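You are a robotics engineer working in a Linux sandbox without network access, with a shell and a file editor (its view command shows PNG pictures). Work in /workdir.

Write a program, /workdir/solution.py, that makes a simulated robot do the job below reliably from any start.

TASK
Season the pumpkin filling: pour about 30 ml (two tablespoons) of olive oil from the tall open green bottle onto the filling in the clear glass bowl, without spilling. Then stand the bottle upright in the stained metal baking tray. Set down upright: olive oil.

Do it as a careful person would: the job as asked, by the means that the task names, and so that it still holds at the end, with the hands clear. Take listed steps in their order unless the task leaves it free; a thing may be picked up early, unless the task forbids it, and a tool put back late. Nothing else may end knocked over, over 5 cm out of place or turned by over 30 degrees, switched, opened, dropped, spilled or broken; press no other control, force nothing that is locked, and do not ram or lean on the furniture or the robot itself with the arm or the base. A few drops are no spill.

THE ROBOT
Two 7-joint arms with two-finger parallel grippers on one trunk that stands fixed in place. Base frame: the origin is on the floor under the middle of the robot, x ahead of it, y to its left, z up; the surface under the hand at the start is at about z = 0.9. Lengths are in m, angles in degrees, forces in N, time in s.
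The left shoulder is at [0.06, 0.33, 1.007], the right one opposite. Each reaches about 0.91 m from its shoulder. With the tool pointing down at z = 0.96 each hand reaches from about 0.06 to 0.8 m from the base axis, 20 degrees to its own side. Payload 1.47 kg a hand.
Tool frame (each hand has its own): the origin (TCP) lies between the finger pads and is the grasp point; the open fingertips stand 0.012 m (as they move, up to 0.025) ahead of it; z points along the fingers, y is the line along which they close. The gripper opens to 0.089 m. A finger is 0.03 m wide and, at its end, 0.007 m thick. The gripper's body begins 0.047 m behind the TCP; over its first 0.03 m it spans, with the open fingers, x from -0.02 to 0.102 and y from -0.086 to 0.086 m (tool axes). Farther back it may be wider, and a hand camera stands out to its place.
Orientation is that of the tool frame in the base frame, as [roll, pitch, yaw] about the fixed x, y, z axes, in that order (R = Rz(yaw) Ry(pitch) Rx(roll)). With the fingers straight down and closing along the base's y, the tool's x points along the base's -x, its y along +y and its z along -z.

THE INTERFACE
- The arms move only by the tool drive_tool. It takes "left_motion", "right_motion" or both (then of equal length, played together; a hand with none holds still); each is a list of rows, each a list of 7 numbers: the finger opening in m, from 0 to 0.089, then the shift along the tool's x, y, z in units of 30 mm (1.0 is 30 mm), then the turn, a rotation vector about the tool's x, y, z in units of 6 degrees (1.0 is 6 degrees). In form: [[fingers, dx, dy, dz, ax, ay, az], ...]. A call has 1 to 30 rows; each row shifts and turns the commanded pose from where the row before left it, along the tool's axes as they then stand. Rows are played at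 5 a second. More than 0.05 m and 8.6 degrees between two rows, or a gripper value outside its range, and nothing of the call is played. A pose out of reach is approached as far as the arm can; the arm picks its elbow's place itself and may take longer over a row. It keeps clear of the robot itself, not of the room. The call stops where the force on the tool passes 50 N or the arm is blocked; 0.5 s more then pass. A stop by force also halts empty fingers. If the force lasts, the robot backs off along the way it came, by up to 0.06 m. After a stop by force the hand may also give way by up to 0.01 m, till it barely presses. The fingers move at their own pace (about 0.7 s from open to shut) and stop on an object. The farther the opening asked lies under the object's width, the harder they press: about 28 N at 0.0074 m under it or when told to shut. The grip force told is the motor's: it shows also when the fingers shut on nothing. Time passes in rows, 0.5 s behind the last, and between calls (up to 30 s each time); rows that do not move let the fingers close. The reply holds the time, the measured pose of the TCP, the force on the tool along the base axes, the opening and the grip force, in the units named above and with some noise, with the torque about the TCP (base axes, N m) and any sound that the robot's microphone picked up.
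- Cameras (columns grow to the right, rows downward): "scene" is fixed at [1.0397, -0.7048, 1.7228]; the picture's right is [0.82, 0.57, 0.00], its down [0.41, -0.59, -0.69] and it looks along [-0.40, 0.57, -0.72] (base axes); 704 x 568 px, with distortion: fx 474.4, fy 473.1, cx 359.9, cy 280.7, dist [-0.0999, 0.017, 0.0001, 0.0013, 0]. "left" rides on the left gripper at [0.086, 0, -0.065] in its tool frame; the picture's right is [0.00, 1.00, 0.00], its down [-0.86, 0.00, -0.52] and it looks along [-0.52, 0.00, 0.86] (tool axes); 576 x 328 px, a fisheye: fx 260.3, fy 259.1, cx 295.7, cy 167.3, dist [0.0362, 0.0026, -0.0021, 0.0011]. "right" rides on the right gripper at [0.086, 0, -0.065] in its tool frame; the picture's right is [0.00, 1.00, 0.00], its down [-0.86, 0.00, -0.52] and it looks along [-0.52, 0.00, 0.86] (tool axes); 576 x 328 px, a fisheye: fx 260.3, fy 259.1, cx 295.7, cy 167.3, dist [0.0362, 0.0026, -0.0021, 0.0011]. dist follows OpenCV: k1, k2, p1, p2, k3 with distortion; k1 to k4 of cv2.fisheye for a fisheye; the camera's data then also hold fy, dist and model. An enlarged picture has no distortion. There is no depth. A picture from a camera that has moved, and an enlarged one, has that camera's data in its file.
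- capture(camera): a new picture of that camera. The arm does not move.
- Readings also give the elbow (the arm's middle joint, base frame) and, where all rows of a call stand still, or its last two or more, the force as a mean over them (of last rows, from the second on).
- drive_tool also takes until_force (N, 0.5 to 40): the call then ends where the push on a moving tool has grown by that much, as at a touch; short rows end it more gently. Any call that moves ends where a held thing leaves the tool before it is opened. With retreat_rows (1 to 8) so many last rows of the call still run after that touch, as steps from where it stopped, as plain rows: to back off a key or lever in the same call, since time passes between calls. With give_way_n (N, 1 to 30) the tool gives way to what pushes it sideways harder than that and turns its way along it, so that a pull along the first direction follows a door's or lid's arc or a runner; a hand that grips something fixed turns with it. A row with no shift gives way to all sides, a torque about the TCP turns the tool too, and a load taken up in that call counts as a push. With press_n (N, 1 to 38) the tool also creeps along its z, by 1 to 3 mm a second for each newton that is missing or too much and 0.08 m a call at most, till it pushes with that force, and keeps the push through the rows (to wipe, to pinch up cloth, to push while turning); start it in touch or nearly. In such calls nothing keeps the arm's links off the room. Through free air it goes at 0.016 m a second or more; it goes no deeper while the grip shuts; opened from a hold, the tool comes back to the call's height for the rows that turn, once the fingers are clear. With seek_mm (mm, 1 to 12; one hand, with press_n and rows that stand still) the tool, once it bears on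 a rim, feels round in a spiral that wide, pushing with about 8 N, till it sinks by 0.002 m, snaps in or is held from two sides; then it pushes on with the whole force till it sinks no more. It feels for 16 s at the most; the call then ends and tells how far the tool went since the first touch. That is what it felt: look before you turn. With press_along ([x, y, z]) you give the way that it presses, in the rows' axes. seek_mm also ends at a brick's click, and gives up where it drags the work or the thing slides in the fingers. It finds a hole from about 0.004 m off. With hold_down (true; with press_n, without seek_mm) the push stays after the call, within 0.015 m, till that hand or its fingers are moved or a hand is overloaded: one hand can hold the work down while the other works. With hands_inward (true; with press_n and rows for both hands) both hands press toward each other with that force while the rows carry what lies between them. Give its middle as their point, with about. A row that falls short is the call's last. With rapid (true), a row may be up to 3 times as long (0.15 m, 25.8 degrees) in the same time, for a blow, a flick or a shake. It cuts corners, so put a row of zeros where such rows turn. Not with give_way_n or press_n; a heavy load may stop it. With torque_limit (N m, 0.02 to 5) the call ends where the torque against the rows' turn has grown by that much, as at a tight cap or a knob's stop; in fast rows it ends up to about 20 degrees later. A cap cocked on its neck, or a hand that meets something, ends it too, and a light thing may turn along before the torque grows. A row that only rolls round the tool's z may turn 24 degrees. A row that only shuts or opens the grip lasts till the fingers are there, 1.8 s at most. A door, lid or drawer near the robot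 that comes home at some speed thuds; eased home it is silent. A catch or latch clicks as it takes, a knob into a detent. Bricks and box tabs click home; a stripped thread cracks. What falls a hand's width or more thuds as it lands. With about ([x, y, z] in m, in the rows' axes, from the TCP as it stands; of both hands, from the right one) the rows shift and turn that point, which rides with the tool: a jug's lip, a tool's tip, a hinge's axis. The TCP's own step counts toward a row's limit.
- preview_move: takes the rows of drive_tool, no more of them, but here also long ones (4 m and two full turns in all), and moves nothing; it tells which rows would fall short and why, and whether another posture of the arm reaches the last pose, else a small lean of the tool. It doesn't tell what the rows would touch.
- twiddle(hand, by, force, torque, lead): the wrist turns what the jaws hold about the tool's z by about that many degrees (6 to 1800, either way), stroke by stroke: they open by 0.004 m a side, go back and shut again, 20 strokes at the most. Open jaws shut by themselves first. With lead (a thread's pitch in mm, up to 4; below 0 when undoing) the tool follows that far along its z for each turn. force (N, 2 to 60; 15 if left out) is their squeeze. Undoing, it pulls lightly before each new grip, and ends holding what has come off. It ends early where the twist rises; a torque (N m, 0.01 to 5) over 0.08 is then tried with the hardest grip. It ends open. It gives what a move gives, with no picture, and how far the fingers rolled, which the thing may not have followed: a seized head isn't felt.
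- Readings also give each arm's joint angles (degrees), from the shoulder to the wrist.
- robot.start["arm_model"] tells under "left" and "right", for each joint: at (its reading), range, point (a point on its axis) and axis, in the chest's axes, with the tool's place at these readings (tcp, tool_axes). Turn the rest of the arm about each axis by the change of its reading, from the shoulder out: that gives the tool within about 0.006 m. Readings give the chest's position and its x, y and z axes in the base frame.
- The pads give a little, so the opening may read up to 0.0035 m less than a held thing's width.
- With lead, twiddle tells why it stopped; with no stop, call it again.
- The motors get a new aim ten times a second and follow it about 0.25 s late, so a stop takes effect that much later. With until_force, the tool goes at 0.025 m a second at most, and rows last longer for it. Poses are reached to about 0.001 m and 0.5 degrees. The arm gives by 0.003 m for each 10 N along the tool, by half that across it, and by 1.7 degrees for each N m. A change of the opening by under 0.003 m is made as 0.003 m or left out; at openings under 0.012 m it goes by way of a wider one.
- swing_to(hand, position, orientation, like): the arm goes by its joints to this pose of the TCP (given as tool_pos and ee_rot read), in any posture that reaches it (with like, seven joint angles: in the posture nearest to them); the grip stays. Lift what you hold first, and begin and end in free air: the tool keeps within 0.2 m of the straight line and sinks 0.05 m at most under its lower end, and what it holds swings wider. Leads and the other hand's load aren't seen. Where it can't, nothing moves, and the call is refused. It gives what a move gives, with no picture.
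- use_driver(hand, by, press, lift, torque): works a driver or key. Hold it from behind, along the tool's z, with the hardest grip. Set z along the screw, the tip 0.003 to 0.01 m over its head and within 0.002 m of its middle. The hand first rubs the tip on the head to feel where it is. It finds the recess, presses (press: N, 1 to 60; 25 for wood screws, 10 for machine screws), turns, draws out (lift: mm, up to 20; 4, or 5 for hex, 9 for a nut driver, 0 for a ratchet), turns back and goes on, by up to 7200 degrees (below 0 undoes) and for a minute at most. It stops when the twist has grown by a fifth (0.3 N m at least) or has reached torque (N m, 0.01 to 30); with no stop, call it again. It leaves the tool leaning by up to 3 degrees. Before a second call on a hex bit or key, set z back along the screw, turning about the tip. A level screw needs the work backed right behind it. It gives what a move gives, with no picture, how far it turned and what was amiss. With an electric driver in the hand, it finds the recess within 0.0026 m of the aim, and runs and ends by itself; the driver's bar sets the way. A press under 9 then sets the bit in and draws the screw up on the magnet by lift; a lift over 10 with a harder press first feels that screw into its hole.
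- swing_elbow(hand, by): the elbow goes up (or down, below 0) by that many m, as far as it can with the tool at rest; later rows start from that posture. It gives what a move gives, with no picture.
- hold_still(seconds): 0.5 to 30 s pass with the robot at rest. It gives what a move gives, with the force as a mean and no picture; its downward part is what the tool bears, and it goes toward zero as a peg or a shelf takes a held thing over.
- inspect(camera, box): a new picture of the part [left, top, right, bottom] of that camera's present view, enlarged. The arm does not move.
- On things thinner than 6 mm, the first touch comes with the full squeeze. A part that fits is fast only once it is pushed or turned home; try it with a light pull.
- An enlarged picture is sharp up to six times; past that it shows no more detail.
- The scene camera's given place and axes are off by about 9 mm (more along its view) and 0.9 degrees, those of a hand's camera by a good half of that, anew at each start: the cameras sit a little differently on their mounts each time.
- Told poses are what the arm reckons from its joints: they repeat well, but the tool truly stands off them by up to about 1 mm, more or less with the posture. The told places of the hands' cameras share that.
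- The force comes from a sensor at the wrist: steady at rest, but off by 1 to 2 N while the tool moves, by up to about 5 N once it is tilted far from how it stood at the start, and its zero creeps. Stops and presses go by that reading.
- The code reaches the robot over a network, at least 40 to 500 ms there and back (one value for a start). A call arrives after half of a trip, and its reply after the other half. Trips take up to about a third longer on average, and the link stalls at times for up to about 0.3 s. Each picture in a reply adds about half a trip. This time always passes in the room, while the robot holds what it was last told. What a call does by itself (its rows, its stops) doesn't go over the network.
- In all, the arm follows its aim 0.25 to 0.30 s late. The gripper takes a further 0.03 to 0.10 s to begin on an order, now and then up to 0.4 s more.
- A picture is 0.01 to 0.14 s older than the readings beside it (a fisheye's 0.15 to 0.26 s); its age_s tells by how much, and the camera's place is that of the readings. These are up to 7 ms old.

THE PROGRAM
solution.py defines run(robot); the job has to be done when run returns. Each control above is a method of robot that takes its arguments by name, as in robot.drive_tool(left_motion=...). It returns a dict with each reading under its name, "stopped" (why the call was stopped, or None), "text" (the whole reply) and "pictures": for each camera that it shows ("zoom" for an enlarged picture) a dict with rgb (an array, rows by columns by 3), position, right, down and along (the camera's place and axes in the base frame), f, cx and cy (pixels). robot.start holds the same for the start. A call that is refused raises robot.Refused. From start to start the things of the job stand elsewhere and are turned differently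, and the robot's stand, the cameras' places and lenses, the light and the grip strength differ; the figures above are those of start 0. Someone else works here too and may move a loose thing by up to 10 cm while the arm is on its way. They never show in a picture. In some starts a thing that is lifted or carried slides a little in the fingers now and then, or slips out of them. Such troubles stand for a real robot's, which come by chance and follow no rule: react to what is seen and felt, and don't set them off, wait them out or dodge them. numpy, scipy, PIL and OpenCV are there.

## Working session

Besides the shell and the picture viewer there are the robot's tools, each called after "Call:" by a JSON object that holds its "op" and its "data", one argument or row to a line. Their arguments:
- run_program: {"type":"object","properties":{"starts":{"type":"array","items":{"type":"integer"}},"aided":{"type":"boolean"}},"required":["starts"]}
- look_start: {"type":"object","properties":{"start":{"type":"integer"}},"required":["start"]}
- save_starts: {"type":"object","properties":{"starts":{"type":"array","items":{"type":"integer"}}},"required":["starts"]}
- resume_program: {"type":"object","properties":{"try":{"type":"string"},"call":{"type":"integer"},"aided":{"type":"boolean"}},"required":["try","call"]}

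Start 0 reads:
time: 0.0
left_tool_pos: [0.2912, 0.134, 1.2884]
left_ee_rot: [180.0, 0.0, 180.0]
left_wrist_force: [0.0, 0.0, 0.0]
left_moment: [0.0, 0.0, 0.0]
left_finger_gap: 0.0888
left_grip_force: 0.1
left_joint angles: [41.2, -17.1, -0.6, 78.3, -0.2, 118.8, -139.4]
left_elbow: [0.0332, 0.3543, 1.3019]
right_tool_pos: [0.3519, -0.1718, 1.2614]
right_ee_rot: [180.0, 0.0, 180.0]
right_wrist_force: [0.0, 0.0, 0.0]
right_moment: [0.0, 0.0, 0.0]
right_finger_gap: 0.0888
right_grip_force: 0.0
right_joint angles: [71.9, -19.4, -29.4, 82.5, -10.3, 114.1, -140.4]
right_elbow: [0.068, -0.3891, 1.299]
chest position: [-0.0001, 0.0001, 1.007]
chest axes: [[1.0, 0.0, 0.0], [0.0, 1.0, 0.0], [0.0, 0.0, 1.0]]
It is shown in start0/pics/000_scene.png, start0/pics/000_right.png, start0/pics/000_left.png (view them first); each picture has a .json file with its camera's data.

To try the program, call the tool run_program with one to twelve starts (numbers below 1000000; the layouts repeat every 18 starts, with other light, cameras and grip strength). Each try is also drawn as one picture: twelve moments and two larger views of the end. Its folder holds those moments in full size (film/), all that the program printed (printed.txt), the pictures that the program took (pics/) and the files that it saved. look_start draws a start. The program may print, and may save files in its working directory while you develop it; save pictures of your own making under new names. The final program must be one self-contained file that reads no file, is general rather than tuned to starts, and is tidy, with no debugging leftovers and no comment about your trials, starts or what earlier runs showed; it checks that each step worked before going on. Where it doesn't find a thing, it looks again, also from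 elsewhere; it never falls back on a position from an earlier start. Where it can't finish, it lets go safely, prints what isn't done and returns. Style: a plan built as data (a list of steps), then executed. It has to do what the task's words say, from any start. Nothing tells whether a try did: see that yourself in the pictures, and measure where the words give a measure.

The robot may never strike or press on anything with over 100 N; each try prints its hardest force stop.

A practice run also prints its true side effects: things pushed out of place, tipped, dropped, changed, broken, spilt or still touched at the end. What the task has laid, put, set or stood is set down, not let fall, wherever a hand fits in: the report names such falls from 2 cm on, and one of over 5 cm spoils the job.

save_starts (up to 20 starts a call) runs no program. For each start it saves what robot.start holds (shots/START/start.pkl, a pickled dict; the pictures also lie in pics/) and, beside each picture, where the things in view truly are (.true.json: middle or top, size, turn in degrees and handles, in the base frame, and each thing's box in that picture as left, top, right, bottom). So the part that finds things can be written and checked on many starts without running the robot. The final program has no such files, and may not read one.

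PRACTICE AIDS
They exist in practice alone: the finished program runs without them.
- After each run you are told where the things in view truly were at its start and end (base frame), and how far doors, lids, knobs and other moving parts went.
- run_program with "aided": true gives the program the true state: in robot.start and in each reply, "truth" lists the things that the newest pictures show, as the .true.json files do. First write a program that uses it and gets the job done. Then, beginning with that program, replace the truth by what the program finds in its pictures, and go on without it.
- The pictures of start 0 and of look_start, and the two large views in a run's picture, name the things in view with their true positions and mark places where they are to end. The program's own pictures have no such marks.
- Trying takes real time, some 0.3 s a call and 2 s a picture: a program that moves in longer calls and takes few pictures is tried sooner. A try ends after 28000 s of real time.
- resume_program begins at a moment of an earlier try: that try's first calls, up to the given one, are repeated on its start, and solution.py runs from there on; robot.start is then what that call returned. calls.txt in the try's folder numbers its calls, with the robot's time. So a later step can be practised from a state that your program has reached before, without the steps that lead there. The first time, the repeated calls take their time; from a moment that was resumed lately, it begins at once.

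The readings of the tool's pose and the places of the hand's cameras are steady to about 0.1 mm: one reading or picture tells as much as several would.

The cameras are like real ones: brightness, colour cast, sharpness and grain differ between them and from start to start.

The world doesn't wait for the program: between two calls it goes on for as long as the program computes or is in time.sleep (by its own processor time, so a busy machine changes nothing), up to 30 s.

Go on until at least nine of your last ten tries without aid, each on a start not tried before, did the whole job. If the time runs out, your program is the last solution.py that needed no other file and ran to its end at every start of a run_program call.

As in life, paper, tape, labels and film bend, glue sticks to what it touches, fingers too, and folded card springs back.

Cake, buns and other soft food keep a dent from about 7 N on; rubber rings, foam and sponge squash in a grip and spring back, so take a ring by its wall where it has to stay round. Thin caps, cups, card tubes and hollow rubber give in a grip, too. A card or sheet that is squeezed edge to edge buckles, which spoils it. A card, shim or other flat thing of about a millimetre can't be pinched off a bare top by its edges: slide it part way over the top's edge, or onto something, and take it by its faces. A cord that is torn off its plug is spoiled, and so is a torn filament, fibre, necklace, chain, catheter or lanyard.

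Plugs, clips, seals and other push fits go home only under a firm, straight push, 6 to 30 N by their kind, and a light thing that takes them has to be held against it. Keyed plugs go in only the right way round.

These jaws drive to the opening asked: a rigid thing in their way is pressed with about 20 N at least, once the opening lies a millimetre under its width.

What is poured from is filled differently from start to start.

```bash
cd /workdir; ls -laR . | head -50; cat start0/pics/*.json; nproc; free -g; python3 -c "import cv2, scipy, numpy; print(cv2.__version__, scipy.__version__, numpy.__version__)"; pip list 2>/dev/null
```

```text
.:
total 16
drwxr-xr-x  4 agent agent 4096 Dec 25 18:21 .
drwxr-xr-x 22 root  root  4096 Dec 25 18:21 ..
drwxr-xr-x  2 agent agent 4096 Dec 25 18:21 pics
drwxr-xr-x  3 agent agent 4096 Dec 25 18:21 start0

./pics:
total 8
drwxr-xr-x 2 agent agent 4096 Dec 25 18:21 .
drwxr-xr-x 4 agent agent 4096 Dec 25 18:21 ..

./start0:
total 12
drwxr-xr-x 3 agent agent 4096 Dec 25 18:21 .
drwxr-xr-x 4 agent agent 4096 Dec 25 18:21 ..
drwxr-xr-x 2 agent agent 4096 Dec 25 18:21 pics

./start0/pics:
total 1136
drwxr-xr-x 2 agent agent   4096 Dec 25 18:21 .
drwxr-xr-x 3 agent agent   4096 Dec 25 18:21 ..
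-rw-r--r-- 1 agent agent    271 Jan  1  1970 000_left.json
-rw-r--r-- 1 agent agent 244670 Jan  1  1970 000_left.png
-rw-r--r-- 1 agent agent    272 Jan  1  1970 000_right.json
-rw-r--r-- 1 agent agent 278052 Jan  1  1970 000_right.png
-rw-r--r-- 1 agent agent    275 Jan  1  1970 000_scene.json
-rw-r--r-- 1 agent agent 614742 Jan  1  1970 000_scene.png
{"position": [0.2045, 0.1325, 1.3535], "right": [0.0002, 1.0, 0.0006], "down": [0.8561, -0.0005, 0.5169], "along": [0.5169, 0.0004, -0.8561], "f": 260.3, "cx": 295.7, "cy": 167.3, "fy": 259.1, "dist": [0.0362, 0.0026, -0.0021, 0.0011], "model": "fisheye", "age_s": 0.173}{"position": [0.2654, -0.1728, 1.3255], "right": [0.0007, 1.0, 0.0018], "down": [0.8561, -0.0015, 0.5169], "along": [0.5169, 0.0011, -0.8561], "f": 260.3, "cx": 295.7, "cy": 167.3, "fy": 259.1, "dist": [0.0362, 0.0026, -0.0021, 0.0011], "model": "fisheye", "age_s": 0.242}{"position": [1.0397, -0.7048, 1.7228], "right": [0.8191, 0.5736, 0.0], "down": [0.4128, -0.5895, -0.6943], "along": [-0.3983, 0.5687, -0.7196], "f": 474.4, "cx": 359.9, "cy": 280.7, "fy": 473.1, "dist": [-0.0999, 0.017, 0.0001, 0.0013, 0], "model": "radial", "age_s": 0.073}2
               total        used        free      shared  buff/cache   available
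Mem:               3           0           3           0           0           3
Swap:              0           0           0
4.12.0 1.16.1 2.3.5
```

View /workdir/start0/pics/000_scene.png

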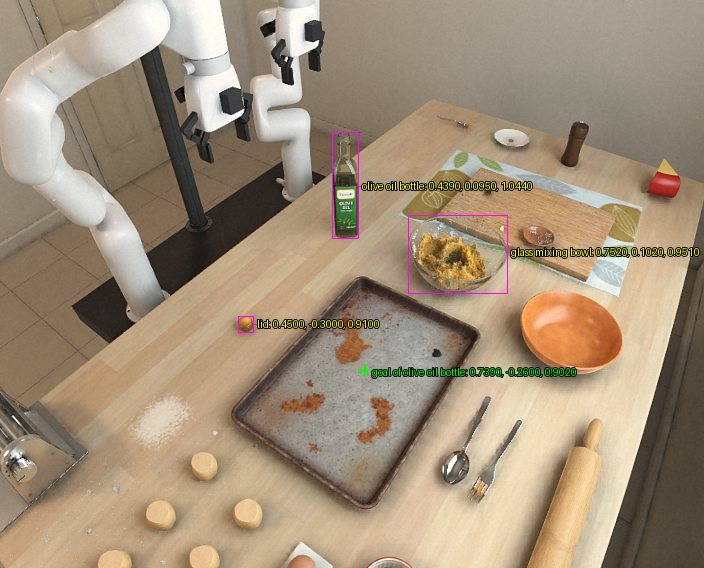

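View /workdir/start0/pics/000_right.png

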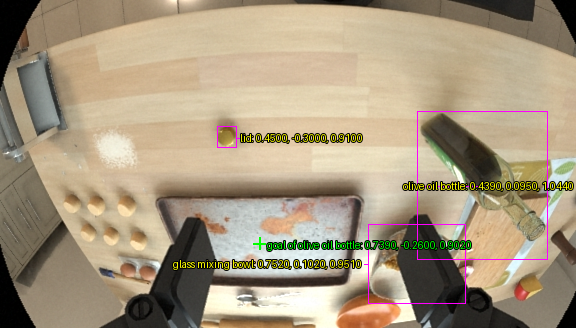

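View /workdir/start0/pics/000_left.png

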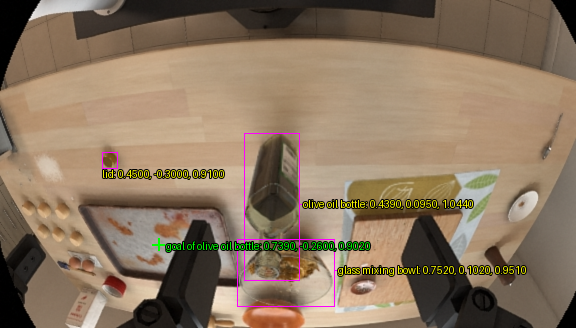

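Call:
{"op": "save_starts", "data": {
  "starts": [0,1,2,3,4,5,6,7,8,9,10,11,12,13,14,15,16,17]
}}

```text
shots/0: start.pkl, pics/000_scene.true.json, pics/000_right.true.json, pics/000_left.true.json
shots/1: start.pkl, pics/000_scene.true.json, pics/000_right.true.json, pics/000_left.true.json
shots/2: start.pkl, pics/000_scene.true.json, pics/000_right.true.json, pics/000_left.true.json
shots/3: start.pkl, pics/000_scene.true.json, pics/000_right.true.json, pics/000_left.true.json
shots/4: start.pkl, pics/000_scene.true.json, pics/000_right.true.json, pics/000_left.true.json
shots/5: start.pkl, pics/000_scene.true.json, pics/000_right.true.json, pics/000_left.true.json
shots/6: start.pkl, pics/000_scene.true.json, pics/000_right.true.json, pics/000_left.true.json
shots/7: start.pkl, pics/000_scene.true.json, pics/000_right.true.json, pics/000_left.true.json
shots/8: start.pkl, pics/000_scene.true.json, pics/000_right.true.json, pics/000_left.true.json
shots/9: start.pkl, pics/000_scene.true.json, pics/000_right.true.json, pics/000_left.true.json
shots/10: start.pkl, pics/000_scene.true.json, pics/000_right.true.json, pics/000_left.true.json
shots/11: start.pkl, pics/000_scene.true.json, pics/000_right.true.json, pics/000_left.true.json
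shots/12: start.pkl, pics/000_scene.true.json, pics/000_right.true.json, pics/000_left.true.json
shots/13: start.pkl, pics/000_scene.true.json, pics/000_right.true.json, pics/000_left.true.json
shots/14: start.pkl, pics/000_scene.true.json, pics/000_right.true.json, pics/000_left.true.json
shots/15: start.pkl, pics/000_scene.true.json, pics/000_right.true.json, pics/000_left.true.json
shots/16: start.pkl, pics/000_scene.true.json, pics/000_right.true.json, pics/000_left.true.json
shots/17: start.pkl, pics/000_scene.true.json, pics/000_right.true.json, pics/000_left.true.json
```

```bash
cd /workdir; ls shots/0 shots/0/pics; cat shots/0/pics/000_scene.true.json; echo; python3 -c "
import pickle, pprint
d=pickle.load(open('shots/0/start.pkl','rb'))
for k,v in d.items():
    if k=='pictures':
        for c,p in v.items():
            print(c,{a:(b.shape if hasattr(b,'shape') and a=='rgb' else b) for a,b in p.items()})
    else: print(k, ':', v)
"
```

```text
shots/0:
pics
start.pkl

shots/0/pics:
000_left.json
000_left.png
000_left.true.json
000_right.json
000_right.png
000_right.true.json
000_scene.json
000_scene.png
000_scene.true.json
{"time_s": 0.0, "things": [{"name": "olive oil bottle", "centre": [0.439, 0.095, 1.044], "size": [0.062, 0.062, 0.288], "yaw": 38.0, "tilt": 0, "foot_top_z": [0.9, 1.188], "box": [332, 132, 358, 238]}, {"name": "glass mixing bowl", "centre": [0.752, 0.102, 0.951], "size": [0.226, 0.226, 0.101], "yaw": -90.0, "tilt": 0, "foot_top_z": [0.9, 1.001], "box": [408, 215, 507, 293]}, {"name": "baking tray", "top": [0.739, -0.26, 0.902], "size": [0.408, 0.278], "yaw": -89.0}, {"name": "lid", "centre": [0.45, -0.3, 0.91], "size": [0.033, 0.033, 0.02], "yaw": -90.0, "tilt": 0, "foot_top_z": [0.9, 0.92], "box": [238, 316, 253, 332]}]}
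stopped : None
text : time: 0.0
left_tool_pos: [0.2912, 0.134, 1.2884]
left_ee_rot: [180.0, 0.0, 180.0]
left_wrist_force: [0.0, 0.0, 0.0]
left_moment: [0.0, 0.0, 0.0]
left_finger_gap: 0.0888
left_grip_force: 0.1
left_joint angles: [41.2, -17.1, -0.6, 78.3, -0.2, 118.8, -139.4]
left_elbow: [0.0332, 0.3543, 1.3019]
right_tool_pos: [0.3519, -0.1718, 1.2614]
right_ee_rot: [180.0, 0.0, 180.0]
right_wrist_force: [0.0, 0.0, 0.0]
right_moment: [0.0, 0.0, 0.0]
right_finger_gap: 0.0888
right_grip_force: 0.0
right_joint angles: [71.9, -19.4, -29.4, 82.5, -10.3, 114.1, -140.4]
right_elbow: [0.068, -0.3891, 1.299]
chest position: [-0.0001, 0.0001, 1.007]
chest axes: [[1.0, 0.0, 0.0], [0.0, 1.0, 0.0], [0.0, 0.0, 1.0]]
time : 0.0
left_tool_pos : [0.2912, 0.134, 1.2884]
left_ee_rot : [180.0, 0.0, 180.0]
left_wrist_force : [0.0, 0.0, 0.0]
left_moment : [0.0, 0.0, 0.0]
left_finger_gap : 0.0888
left_grip_force : 0.1
left_joint angles : [41.2, -17.1, -0.6, 78.3, -0.2, 118.8, -139.4]
left_elbow : [0.0332, 0.3543, 1.3019]
right_tool_pos : [0.3519, -0.1718, 1.2614]
right_ee_rot : [180.0, 0.0, 180.0]
right_wrist_force : [0.0, 0.0, 0.0]
right_moment : [0.0, 0.0, 0.0]
right_finger_gap : 0.0888
right_grip_force : 0.0
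right_joint angles : [71.9, -19.4, -29.4, 82.5, -10.3, 114.1, -140.4]
right_elbow : [0.068, -0.3891, 1.299]
chest position : [-0.0001, 0.0001, 1.007]
chest axes : [[1.0, 0.0, 0.0], [0.0, 1.0, 0.0], [0.0, 0.0, 1.0]]
scene {'position': array([ 1.0397, -0.7048,  1.7228]), 'right': array([0.8191, 0.5736, 0.    ]), 'down': array([ 0.4128, -0.5895, -0.6943]), 'along': array([-0.3983,  0.5687, -0.7196]), 'f': 474.4, 'cx': 359.9, 'cy': 280.7, 'fy': 473.1, 'dist': array([-0.0999,  0.017 ,  0.0001,  0.0013,  0.    ]), 'model': 'radial', 'age_s': 0.073, 'rgb': (568, 704, 3)}
right {'position': array([ 0.2654, -0.1728,  1.3255]), 'right': array([7.0e-04, 1.0e+00, 1.8e-03]), 'down': array([ 0.8561, -0.0015,  0.5169]), 'along': array([ 0.5169,  0.0011, -0.8561]), 'f': 260.3, 'cx': 295.7, 'cy': 167.3, 'fy': 259.1, 'dist': array([ 0.0362,  0.0026, -0.0021,  0.0011]), 'model': 'fisheye', 'age_s': 0.242, 'rgb': (328, 576, 3)}
left {'position': array([0.2045, 0.1325, 1.3535]), 'right': array([2.e-04, 1.e+00, 6.e-04]), 'down': array([ 8.561e-01, -5.000e-04,  5.169e-01]), 'along': array([ 5.169e-01,  4.000e-04, -8.561e-01]), 'f': 260.3, 'cx': 295.7, 'cy': 167.3, 'fy': 259.1, 'dist': array([ 0.0362,  0.0026, -0.0021,  0.0011]), 'model': 'fisheye', 'age_s': 0.173, 'rgb': (328, 576, 3)}
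arm_model : {'left': {'at': [41.21, -17.08, -0.61, 78.28, -0.19, 118.78, -139.45], 'range': [[-175.0, 175.0], [-116.0, 118.0], [-175.0, 175.0], [-3.0, 181.0], [-175.0, 175.0], [-95.0, 178.0], [-175.0, 175.0]], 'point': [[0.06, 0.33, 0.0], [0.06, 0.33, 0.0], [-0.0047, 0.3867, 0.2801], [0.0334, 0.3541, 0.2955], [0.2333, 0.1835, 0.5284], [0.2333, 0.1835, 0.5284], [0.2911, 0.1341, 0.4315]], 'axis': [[0.0, 0.0, -1.0], [0.6588, 0.7523, 0.0], [0.221, -0.1935, -0.9559], [0.6511, 0.759, -0.0031], [-0.666, 0.5694, -0.4818], [0.6499, 0.76, -0.0002], [-0.0003, 0.0005, 1.0]], 'slides': [False, False, False, False, False, False, False], 'tcp': [0.2911, 0.134, 0.2817], 'tool_axes': [[-1.0, -0.0003, -0.0003], [-0.0003, 1.0, -0.0005], [0.0003, -0.0005, -1.0]]}, 'right': {'at': [71.89, -19.36, -29.43, 82.53, -10.26, 114.1, -140.35], 'range': [[-175.0, 175.0], [-116.0, 118.0], [-175.0, 175.0], [-3.0, 181.0], [-175.0, 175.0], [-95.0, 178.0], [-175.0, 175.0]], 'point': [[0.06, -0.33, 0.0], [0.06, -0.33, 0.0], [0.0298, -0.4223, 0.2764], [0.0677, -0.3893, 0.2916], [0.2933, -0.2205, 0.5012], [0.2933, -0.2205, 0.5012], [0.3518, -0.172, 0.4043]], 'axis': [[0.0, 0.0, 1.0], [-0.9505, 0.3108, 0.0], [-0.103, -0.315, 0.9435], [-0.6838, 0.7113, 0.1629], [0.7029, 0.582, 0.4089], [-0.6379, 0.7701, 0.0003], [0.0002, 0.0006, -1.0]], 'slides': [False, False, False, False, False, False, False], 'tcp': [0.3519, -0.1719, 0.2545], 'tool_axes': [[-1.0, 0.0002, -0.0002], [0.0002, 1.0, 0.0006], [0.0002, 0.0006, -1.0]]}}
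```

```bash
cd /workdir; python3 -c "
import json,pickle
import numpy as np
from PIL import Image
for s in range(18):
    d=pickle.load(open(f'shots/{s}/start.pkl','rb'))
    t=json.load(open(f'shots/{s}/pics/000_scene.true.json'))
    print(s, d['left_tool_pos'], d['right_tool_pos'], d['chest position'], d['pictures']['scene']['position'], d['pictures']['scene']['along'], d['pictures']['scene']['f'], d['pictures']['scene']['rgb'].shape, d['arm_model']['left']['point'][0])
    for th in t['things']:
        print('    ',{k:v for k,v in th.items() if k!='box'})
for g in range(3):
    W=Image.new('RGB',(704*3,568*2))
    for i in range(6):
        d=pickle.load(open(f'shots/{g*6+i}/start.pkl','rb'))
        W.paste(Image.fromarray(d['pictures']['scene']['rgb']),((i%3)*704,(i//3)*568))
    W.save(f'pics/scenes{g}.png')
"
```

```text
0 [0.2912, 0.134, 1.2884] [0.3519, -0.1718, 1.2614] [-0.0001, 0.0001, 1.007] [ 1.0397 -0.7048  1.7228] [-0.3983  0.5687 -0.7196] 474.4 (568, 704, 3) [0.06, 0.33, 0.0]
     {'name': 'olive oil bottle', 'centre': [0.439, 0.095, 1.044], 'size': [0.062, 0.062, 0.288], 'yaw': 38.0, 'tilt': 0, 'foot_top_z': [0.9, 1.188]}
     {'name': 'glass mixing bowl', 'centre': [0.752, 0.102, 0.951], 'size': [0.226, 0.226, 0.101], 'yaw': -90.0, 'tilt': 0, 'foot_top_z': [0.9, 1.001]}
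     {'name': 'baking tray', 'top': [0.739, -0.26, 0.902], 'size': [0.408, 0.278], 'yaw': -89.0}
     {'name': 'lid', 'centre': [0.45, -0.3, 0.91], 'size': [0.033, 0.033, 0.02], 'yaw': -90.0, 'tilt': 0, 'foot_top_z': [0.9, 0.92]}
1 [0.3511, 0.174, 1.2107] [0.2997, -0.1126, 1.2598] [-0.0001, 0.0, 1.007] [ 1.1045 -0.3667  1.8859] [-0.4634  0.263  -0.8462] 488.4 (568, 704, 3) [0.06, 0.33, 0.0]
     {'name': 'olive oil bottle', 'centre': [0.492, 0.035, 1.044], 'size': [0.062, 0.062, 0.288], 'yaw': -174.0, 'tilt': 0, 'foot_top_z': [0.9, 1.188]}
     {'name': 'glass mixing bowl', 'centre': [0.717, 0.091, 0.951], 'size': [0.226, 0.226, 0.101], 'yaw': 10.0, 'tilt': 0, 'foot_top_z': [0.9, 1.001]}
     {'name': 'baking tray', 'top': [0.716, -0.306, 0.902], 'size': [0.408, 0.278], 'yaw': 91.0}
     {'name': 'lid', 'centre': [0.4, -0.3, 0.91], 'size': [0.033, 0.033, 0.02], 'yaw': -90.0, 'tilt': 0, 'foot_top_z': [0.9, 0.92]}
2 [0.3827, 0.0808, 1.2098] [0.3204, -0.2256, 1.2406] [-0.0001, -0.0, 1.0069] [-0.293  -1.2829  1.4057] [ 0.5603  0.8028 -0.2039] 700.2 (568, 704, 3) [0.06, 0.33, 0.0]
     {'name': 'olive oil bottle', 'centre': [0.289, -0.074, 1.044], 'size': [0.062, 0.062, 0.288], 'yaw': -75.0, 'tilt': 0, 'foot_top_z': [0.9, 1.188]}
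     {'name': 'glass mixing bowl', 'centre': [0.703, 0.052, 0.951], 'size': [0.226, 0.226, 0.101], 'yaw': -90.0, 'tilt': 0, 'foot_top_z': [0.9, 1.001]}
     {'name': 'baking tray', 'top': [0.689, -0.31, 0.902], 'size': [0.408, 0.278], 'yaw': -89.0}
     {'name': 'lid', 'centre': [0.4, -0.35, 0.91], 'size': [0.033, 0.033, 0.02], 'yaw': -90.0, 'tilt': 0, 'foot_top_z': [0.9, 0.92]}
     {'name': 'pumpkin filling', 'centre': [0.698, 0.051, 0.932], 'corners': [[0.778, 0.063, 0.935], [0.678, 0.132, 0.941], [0.623, 0.027, 0.942], [0.702, -0.037, 0.95]], 'top_z': 0.972}
3 [0.3099, 0.0821, 1.2511] [0.3636, -0.1454, 1.2557] [-0.0, 0.0001, 1.0071] [0.2994 0.7929 1.2778] [ 0.123  -0.9797 -0.1582] 606.3 (568, 704, 3) [0.06, 0.33, 0.0]
     {'name': 'olive oil bottle', 'centre': [0.325, -0.011, 1.044], 'size': [0.062, 0.062, 0.288], 'yaw': -121.0, 'tilt': 0, 'foot_top_z': [0.9, 1.188]}
     {'name': 'glass mixing bowl', 'centre': [0.702, 0.052, 0.951], 'size': [0.226, 0.226, 0.101], 'yaw': -90.0, 'tilt': 0, 'foot_top_z': [0.9, 1.001]}
     {'name': 'baking tray', 'top': [0.689, -0.31, 0.902], 'size': [0.408, 0.278], 'yaw': -89.0}
     {'name': 'lid', 'centre': [0.4, -0.35, 0.91], 'size': [0.033, 0.033, 0.02], 'yaw': -90.0, 'tilt': 0, 'foot_top_z': [0.9, 0.92]}
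4 [0.3524, 0.1709, 1.2336] [0.3485, -0.1789, 1.2506] [-0.0, 0.0001, 1.007] [ 0.7014 -0.8304  1.7457] [-0.137   0.6795 -0.7208] 514.4 (568, 704, 3) [0.06, 0.33, 0.0]
     {'name': 'olive oil bottle', 'centre': [0.434, -0.065, 1.044], 'size': [0.062, 0.062, 0.288], 'yaw': 70.0, 'tilt': 0, 'foot_top_z': [0.9, 1.188]}
     {'name': 'glass mixing bowl', 'centre': [0.703, 0.102, 0.951], 'size': [0.226, 0.226, 0.101], 'yaw': -90.0, 'tilt': 0, 'foot_top_z': [0.9, 1.001]}
     {'name': 'baking tray', 'top': [0.689, -0.26, 0.902], 'size': [0.408, 0.278], 'yaw': -89.0}
     {'name': 'lid', 'centre': [0.4, -0.3, 0.91], 'size': [0.033, 0.033, 0.02], 'yaw': -90.0, 'tilt': 0, 'foot_top_z': [0.9, 0.92]}
5 [0.3395, 0.1949, 1.2309] [0.3532, -0.1692, 1.21] [0.0002, 0.0, 1.0068] [0.2048 0.7172 2.042 ] [ 0.2597 -0.6098 -0.7488] 700.2 (568, 704, 3) [0.06, 0.33, 0.0]
     {'name': 'olive oil bottle', 'centre': [0.496, 0.082, 1.044], 'size': [0.062, 0.062, 0.288], 'yaw': -114.0, 'tilt': 0, 'foot_top_z': [0.9, 1.188]}
     {'name': 'glass mixing bowl', 'centre': [0.703, 0.102, 0.951], 'size': [0.226, 0.226, 0.101], 'yaw': -90.0, 'tilt': 0, 'foot_top_z': [0.9, 1.001]}
     {'name': 'baking tray', 'top': [0.689, -0.26, 0.902], 'size': [0.408, 0.278], 'yaw': -89.0}
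     {'name': 'lid', 'centre': [0.4, -0.3, 0.91], 'size': [0.033, 0.033, 0.02], 'yaw': -90.0, 'tilt': 0, 'foot_top_z': [0.9, 0.92]}
6 [0.3665, 0.1378, 1.2553] [0.3634, -0.1457, 1.2466] [-0.0001, 0.0001, 1.0069] [ 0.6961 -0.6957  1.8823] [-0.1648  0.5478 -0.8202] 525.7 (568, 704, 3) [0.06, 0.33, 0.0]
     {'name': 'olive oil bottle', 'centre': [0.261, -0.146, 1.044], 'size': [0.062, 0.062, 0.288], 'yaw': 72.0, 'tilt': 0, 'foot_top_z': [0.9, 1.188]}
     {'name': 'glass mixing bowl', 'centre': [0.702, 0.152, 0.951], 'size': [0.226, 0.226, 0.101], 'yaw': -90.0, 'tilt': 0, 'foot_top_z': [0.9, 1.001]}
     {'name': 'baking tray', 'top': [0.689, -0.21, 0.902], 'size': [0.408, 0.278], 'yaw': -89.0}
     {'name': 'lid', 'centre': [0.4, -0.25, 0.91], 'size': [0.033, 0.033, 0.02], 'yaw': -90.0, 'tilt': 0, 'foot_top_z': [0.9, 0.92]}
7 [0.3579, 0.158, 1.2504] [0.2973, -0.1204, 1.2913] [-0.0, 0.0, 1.0068] [ 0.3026 -1.0507  2.0862] [ 0.0884  0.7003 -0.7083] 700.2 (568, 704, 3) [0.06, 0.33, 0.0]
     {'name': 'olive oil bottle', 'centre': [0.242, 0.03, 1.044], 'size': [0.062, 0.062, 0.288], 'yaw': -43.0, 'tilt': 0, 'foot_top_z': [0.9, 1.188]}
     {'name': 'glass mixing bowl', 'centre': [0.655, 0.158, 0.951], 'size': [0.226, 0.226, 0.101], 'yaw': 90.0, 'tilt': 0, 'foot_top_z': [0.9, 1.001]}
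     {'name': 'baking tray', 'top': [0.689, -0.21, 0.902], 'size': [0.408, 0.278], 'yaw': -89.0}
     {'name': 'lid', 'centre': [0.4, -0.25, 0.91], 'size': [0.033, 0.033, 0.02], 'yaw': -90.0, 'tilt': 0, 'foot_top_z': [0.9, 0.92]}
     {'name': 'pumpkin filling', 'centre': [0.659, 0.158, 0.932], 'corners': [[0.734, 0.183, 0.941], [0.655, 0.246, 0.95], [0.579, 0.146, 0.935], [0.679, 0.077, 0.941]], 'top_z': 0.972}
8 [0.3002, 0.1113, 1.2999] [0.3658, -0.1393, 1.2348] [0.0001, -0.0001, 1.007] [0.8203 0.4542 1.8476] [-0.2708 -0.5146 -0.8135] 652.9 (568, 704, 3) [0.06, 0.33, 0.0]
     {'name': 'olive oil bottle', 'centre': [0.495, 0.026, 1.044], 'size': [0.062, 0.062, 0.288], 'yaw': 66.0, 'tilt': 0, 'foot_top_z': [0.9, 1.188]}
     {'name': 'glass mixing bowl', 'centre': [0.683, 0.105, 0.951], 'size': [0.226, 0.226, 0.101], 'yaw': -3.0, 'tilt': 0, 'foot_top_z': [0.9, 1.001]}
     {'name': 'baking tray', 'top': [0.739, -0.26, 0.902], 'size': [0.408, 0.278], 'yaw': -89.0}
     {'name': 'lid', 'centre': [0.45, -0.3, 0.91], 'size': [0.033, 0.033, 0.02], 'yaw': -90.0, 'tilt': 0, 'foot_top_z': [0.9, 0.92]}
9 [0.309, 0.0825, 1.2786] [0.3094, -0.2392, 1.2925] [-0.0001, -0.0001, 1.0071] [0.1438 0.8517 1.8096] [ 0.3517 -0.7494 -0.561 ] 700.2 (568, 704, 3) [0.06, 0.33, 0.0]
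     {'name': 'olive oil bottle', 'centre': [0.472, -0.309, 1.044], 'size': [0.062, 0.062, 0.288], 'yaw': -104.0, 'tilt': 0, 'foot_top_z': [0.9, 1.188]}
     {'name': 'glass mixing bowl', 'centre': [0.703, 0.052, 0.951], 'size': [0.226, 0.226, 0.101], 'yaw': -90.0, 'tilt': 0, 'foot_top_z': [0.9, 1.001]}
     {'name': 'baking tray', 'top': [0.689, -0.31, 0.902], 'size': [0.408, 0.278], 'yaw': -89.0}
     {'name': 'lid', 'centre': [0.4, -0.35, 0.91], 'size': [0.033, 0.033, 0.02], 'yaw': -90.0, 'tilt': 0, 'foot_top_z': [0.9, 0.92]}
10 [0.3022, 0.1084, 1.2822] [0.3356, -0.2015, 1.2376] [0.0, -0.0001, 1.0071] [0.0906 0.6955 1.3178] [ 0.5496 -0.8112 -0.2   ] 700.2 (568, 704, 3) [0.06, 0.33, 0.0]
     {'name': 'olive oil bottle', 'centre': [0.471, -0.116, 1.044], 'size': [0.062, 0.062, 0.288], 'yaw': -106.0, 'tilt': 0, 'foot_top_z': [0.9, 1.188]}
     {'name': 'glass mixing bowl', 'centre': [0.752, 0.102, 0.951], 'size': [0.226, 0.226, 0.101], 'yaw': -90.0, 'tilt': 0, 'foot_top_z': [0.9, 1.001]}
     {'name': 'baking tray', 'top': [0.739, -0.26, 0.902], 'size': [0.408, 0.278], 'yaw': -89.0}
     {'name': 'lid', 'centre': [0.45, -0.3, 0.91], 'size': [0.033, 0.033, 0.02], 'yaw': -90.0, 'tilt': 0, 'foot_top_z': [0.9, 0.92]}
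11 [0.365, 0.1419, 1.2335] [0.3023, -0.1074, 1.2569] [-0.0001, 0.0001, 1.0072] [0.8068 1.0097 1.804 ] [-0.227  -0.7975 -0.559 ] 700.2 (568, 704, 3) [0.06, 0.33, 0.0]
     {'name': 'olive oil bottle', 'centre': [0.215, -0.009, 1.044], 'size': [0.062, 0.062, 0.288], 'yaw': 108.0, 'tilt': 0, 'foot_top_z': [0.9, 1.188]}
     {'name': 'glass mixing bowl', 'centre': [0.703, 0.102, 0.951], 'size': [0.226, 0.226, 0.101], 'yaw': -90.0, 'tilt': 0, 'foot_top_z': [0.9, 1.001]}
     {'name': 'baking tray', 'top': [0.685, -0.289, 0.902], 'size': [0.408, 0.278], 'yaw': -97.0}
     {'name': 'lid', 'centre': [0.4, -0.3, 0.91], 'size': [0.033, 0.033, 0.02], 'yaw': -90.0, 'tilt': 0, 'foot_top_z': [0.9, 0.92]}
12 [0.3405, 0.1948, 1.2098] [0.3754, -0.1105, 1.2094] [-0.0001, -0.0001, 1.0068] [ 0.6567 -0.9224  1.7215] [-0.1123  0.7227 -0.682 ] 513.5 (568, 704, 3) [0.06, 0.33, 0.0]
     {'name': 'olive oil bottle', 'centre': [0.403, 0.104, 1.044], 'size': [0.062, 0.062, 0.288], 'yaw': 76.0, 'tilt': 0, 'foot_top_z': [0.9, 1.188]}
     {'name': 'glass mixing bowl', 'centre': [0.703, 0.102, 0.951], 'size': [0.226, 0.226, 0.101], 'yaw': -90.0, 'tilt': 0, 'foot_top_z': [0.9, 1.001]}
     {'name': 'baking tray', 'top': [0.684, -0.295, 0.902], 'size': [0.408, 0.278], 'yaw': 97.0}
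     {'name': 'lid', 'centre': [0.4, -0.3, 0.91], 'size': [0.033, 0.033, 0.02], 'yaw': -90.0, 'tilt': 0, 'foot_top_z': [0.9, 0.92]}
13 [0.2948, 0.1258, 1.301] [0.3617, -0.1495, 1.2097] [0.0, -0.0001, 1.0069] [0.7129 0.8362 2.0769] [-0.1547 -0.6118 -0.7758] 700.2 (568, 704, 3) [0.06, 0.33, 0.0]
     {'name': 'olive oil bottle', 'centre': [0.428, 0.041, 1.044], 'size': [0.062, 0.062, 0.288], 'yaw': 2.0, 'tilt': 0, 'foot_top_z': [0.9, 1.188]}
     {'name': 'glass mixing bowl', 'centre': [0.753, 0.152, 0.951], 'size': [0.226, 0.226, 0.101], 'yaw': -90.0, 'tilt': 0, 'foot_top_z': [0.9, 1.001]}
     {'name': 'baking tray', 'top': [0.725, -0.223, 0.902], 'size': [0.408, 0.278], 'yaw': -81.0}
     {'name': 'lid', 'centre': [0.45, -0.25, 0.91], 'size': [0.033, 0.033, 0.02], 'yaw': -90.0, 'tilt': 0, 'foot_top_z': [0.9, 0.92]}
14 [0.3012, 0.1087, 1.2992] [0.2982, -0.1154, 1.2915] [-0.0001, -0.0001, 1.007] [0.5413 0.7823 2.0615] [-0.0413 -0.632  -0.7739] 700.2 (568, 704, 3) [0.06, 0.33, 0.0]
     {'name': 'olive oil bottle', 'centre': [0.466, 0.033, 1.044], 'size': [0.062, 0.062, 0.288], 'yaw': -145.0, 'tilt': 0, 'foot_top_z': [0.9, 1.188]}
     {'name': 'glass mixing bowl', 'centre': [0.702, 0.102, 0.951], 'size': [0.226, 0.226, 0.101], 'yaw': -90.0, 'tilt': 0, 'foot_top_z': [0.9, 1.001]}
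     {'name': 'baking tray', 'top': [0.696, -0.298, 0.902], 'size': [0.408, 0.278], 'yaw': 95.0}
     {'name': 'lid', 'centre': [0.4, -0.3, 0.91], 'size': [0.033, 0.033, 0.02], 'yaw': -90.0, 'tilt': 0, 'foot_top_z': [0.9, 0.92]}
15 [0.2914, 0.133, 1.2711] [0.3566, -0.1618, 1.2453] [0.0001, 0.0001, 1.007] [ 1.1256 -0.7119  1.6266] [-0.5263  0.5502 -0.6483] 485.2 (568, 704, 3) [0.06, 0.33, 0.0]
     {'name': 'olive oil bottle', 'centre': [0.274, 0.033, 1.044], 'size': [0.062, 0.062, 0.288], 'yaw': 32.0, 'tilt': 0, 'foot_top_z': [0.9, 1.188]}
     {'name': 'glass mixing bowl', 'centre': [0.603, 0.056, 0.951], 'size': [0.226, 0.226, 0.101], 'yaw': -4.0, 'tilt': 0, 'foot_top_z': [0.9, 1.001]}
     {'name': 'baking tray', 'top': [0.689, -0.31, 0.902], 'size': [0.408, 0.278], 'yaw': -89.0}
     {'name': 'lid', 'centre': [0.4, -0.35, 0.91], 'size': [0.033, 0.033, 0.02], 'yaw': -90.0, 'tilt': 0, 'foot_top_z': [0.9, 0.92]}
16 [0.3829, 0.0823, 1.2102] [0.2547, -0.1942, 1.3163] [0.0001, 0.0, 1.007] [0.2321 0.6771 2.1759] [ 0.1149 -0.5804 -0.8062] 700.2 (568, 704, 3) [0.06, 0.33, 0.0]
     {'name': 'olive oil bottle', 'centre': [0.255, -0.14, 1.044], 'size': [0.062, 0.062, 0.288], 'yaw': -157.0, 'tilt': 0, 'foot_top_z': [0.9, 1.188]}
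     {'name': 'glass mixing bowl', 'centre': [0.703, 0.052, 0.951], 'size': [0.226, 0.226, 0.101], 'yaw': -90.0, 'tilt': 0, 'foot_top_z': [0.9, 1.001]}
     {'name': 'baking tray', 'top': [0.689, -0.31, 0.902], 'size': [0.408, 0.278], 'yaw': -89.0}
     {'name': 'pumpkin filling', 'centre': [0.698, 0.051, 0.932], 'corners': [[0.778, 0.063, 0.935], [0.678, 0.132, 0.941], [0.623, 0.027, 0.942], [0.702, -0.037, 0.95]], 'top_z': 0.972}
17 [0.3507, 0.1741, 1.2561] [0.353, -0.1713, 1.2547] [-0.0001, 0.0001, 1.0068] [ 1.3236 -0.0118  1.6257] [-0.819  -0.0161 -0.5736] 700.2 (568, 704, 3) [0.06, 0.33, 0.0]
     {'name': 'olive oil bottle', 'centre': [0.48, 0.025, 1.044], 'size': [0.062, 0.062, 0.288], 'yaw': -3.0, 'tilt': 0, 'foot_top_z': [0.9, 1.188]}
     {'name': 'glass mixing bowl', 'centre': [0.703, 0.102, 0.951], 'size': [0.226, 0.226, 0.101], 'yaw': -90.0, 'tilt': 0, 'foot_top_z': [0.9, 1.001]}
     {'name': 'baking tray', 'top': [0.689, -0.26, 0.902], 'size': [0.408, 0.278], 'yaw': -89.0}
     {'name': 'lid', 'centre': [0.4, -0.3, 0.91], 'size': [0.033, 0.033, 0.02], 'yaw': -90.0, 'tilt': 0, 'foot_top_z': [0.9, 0.92]}
```

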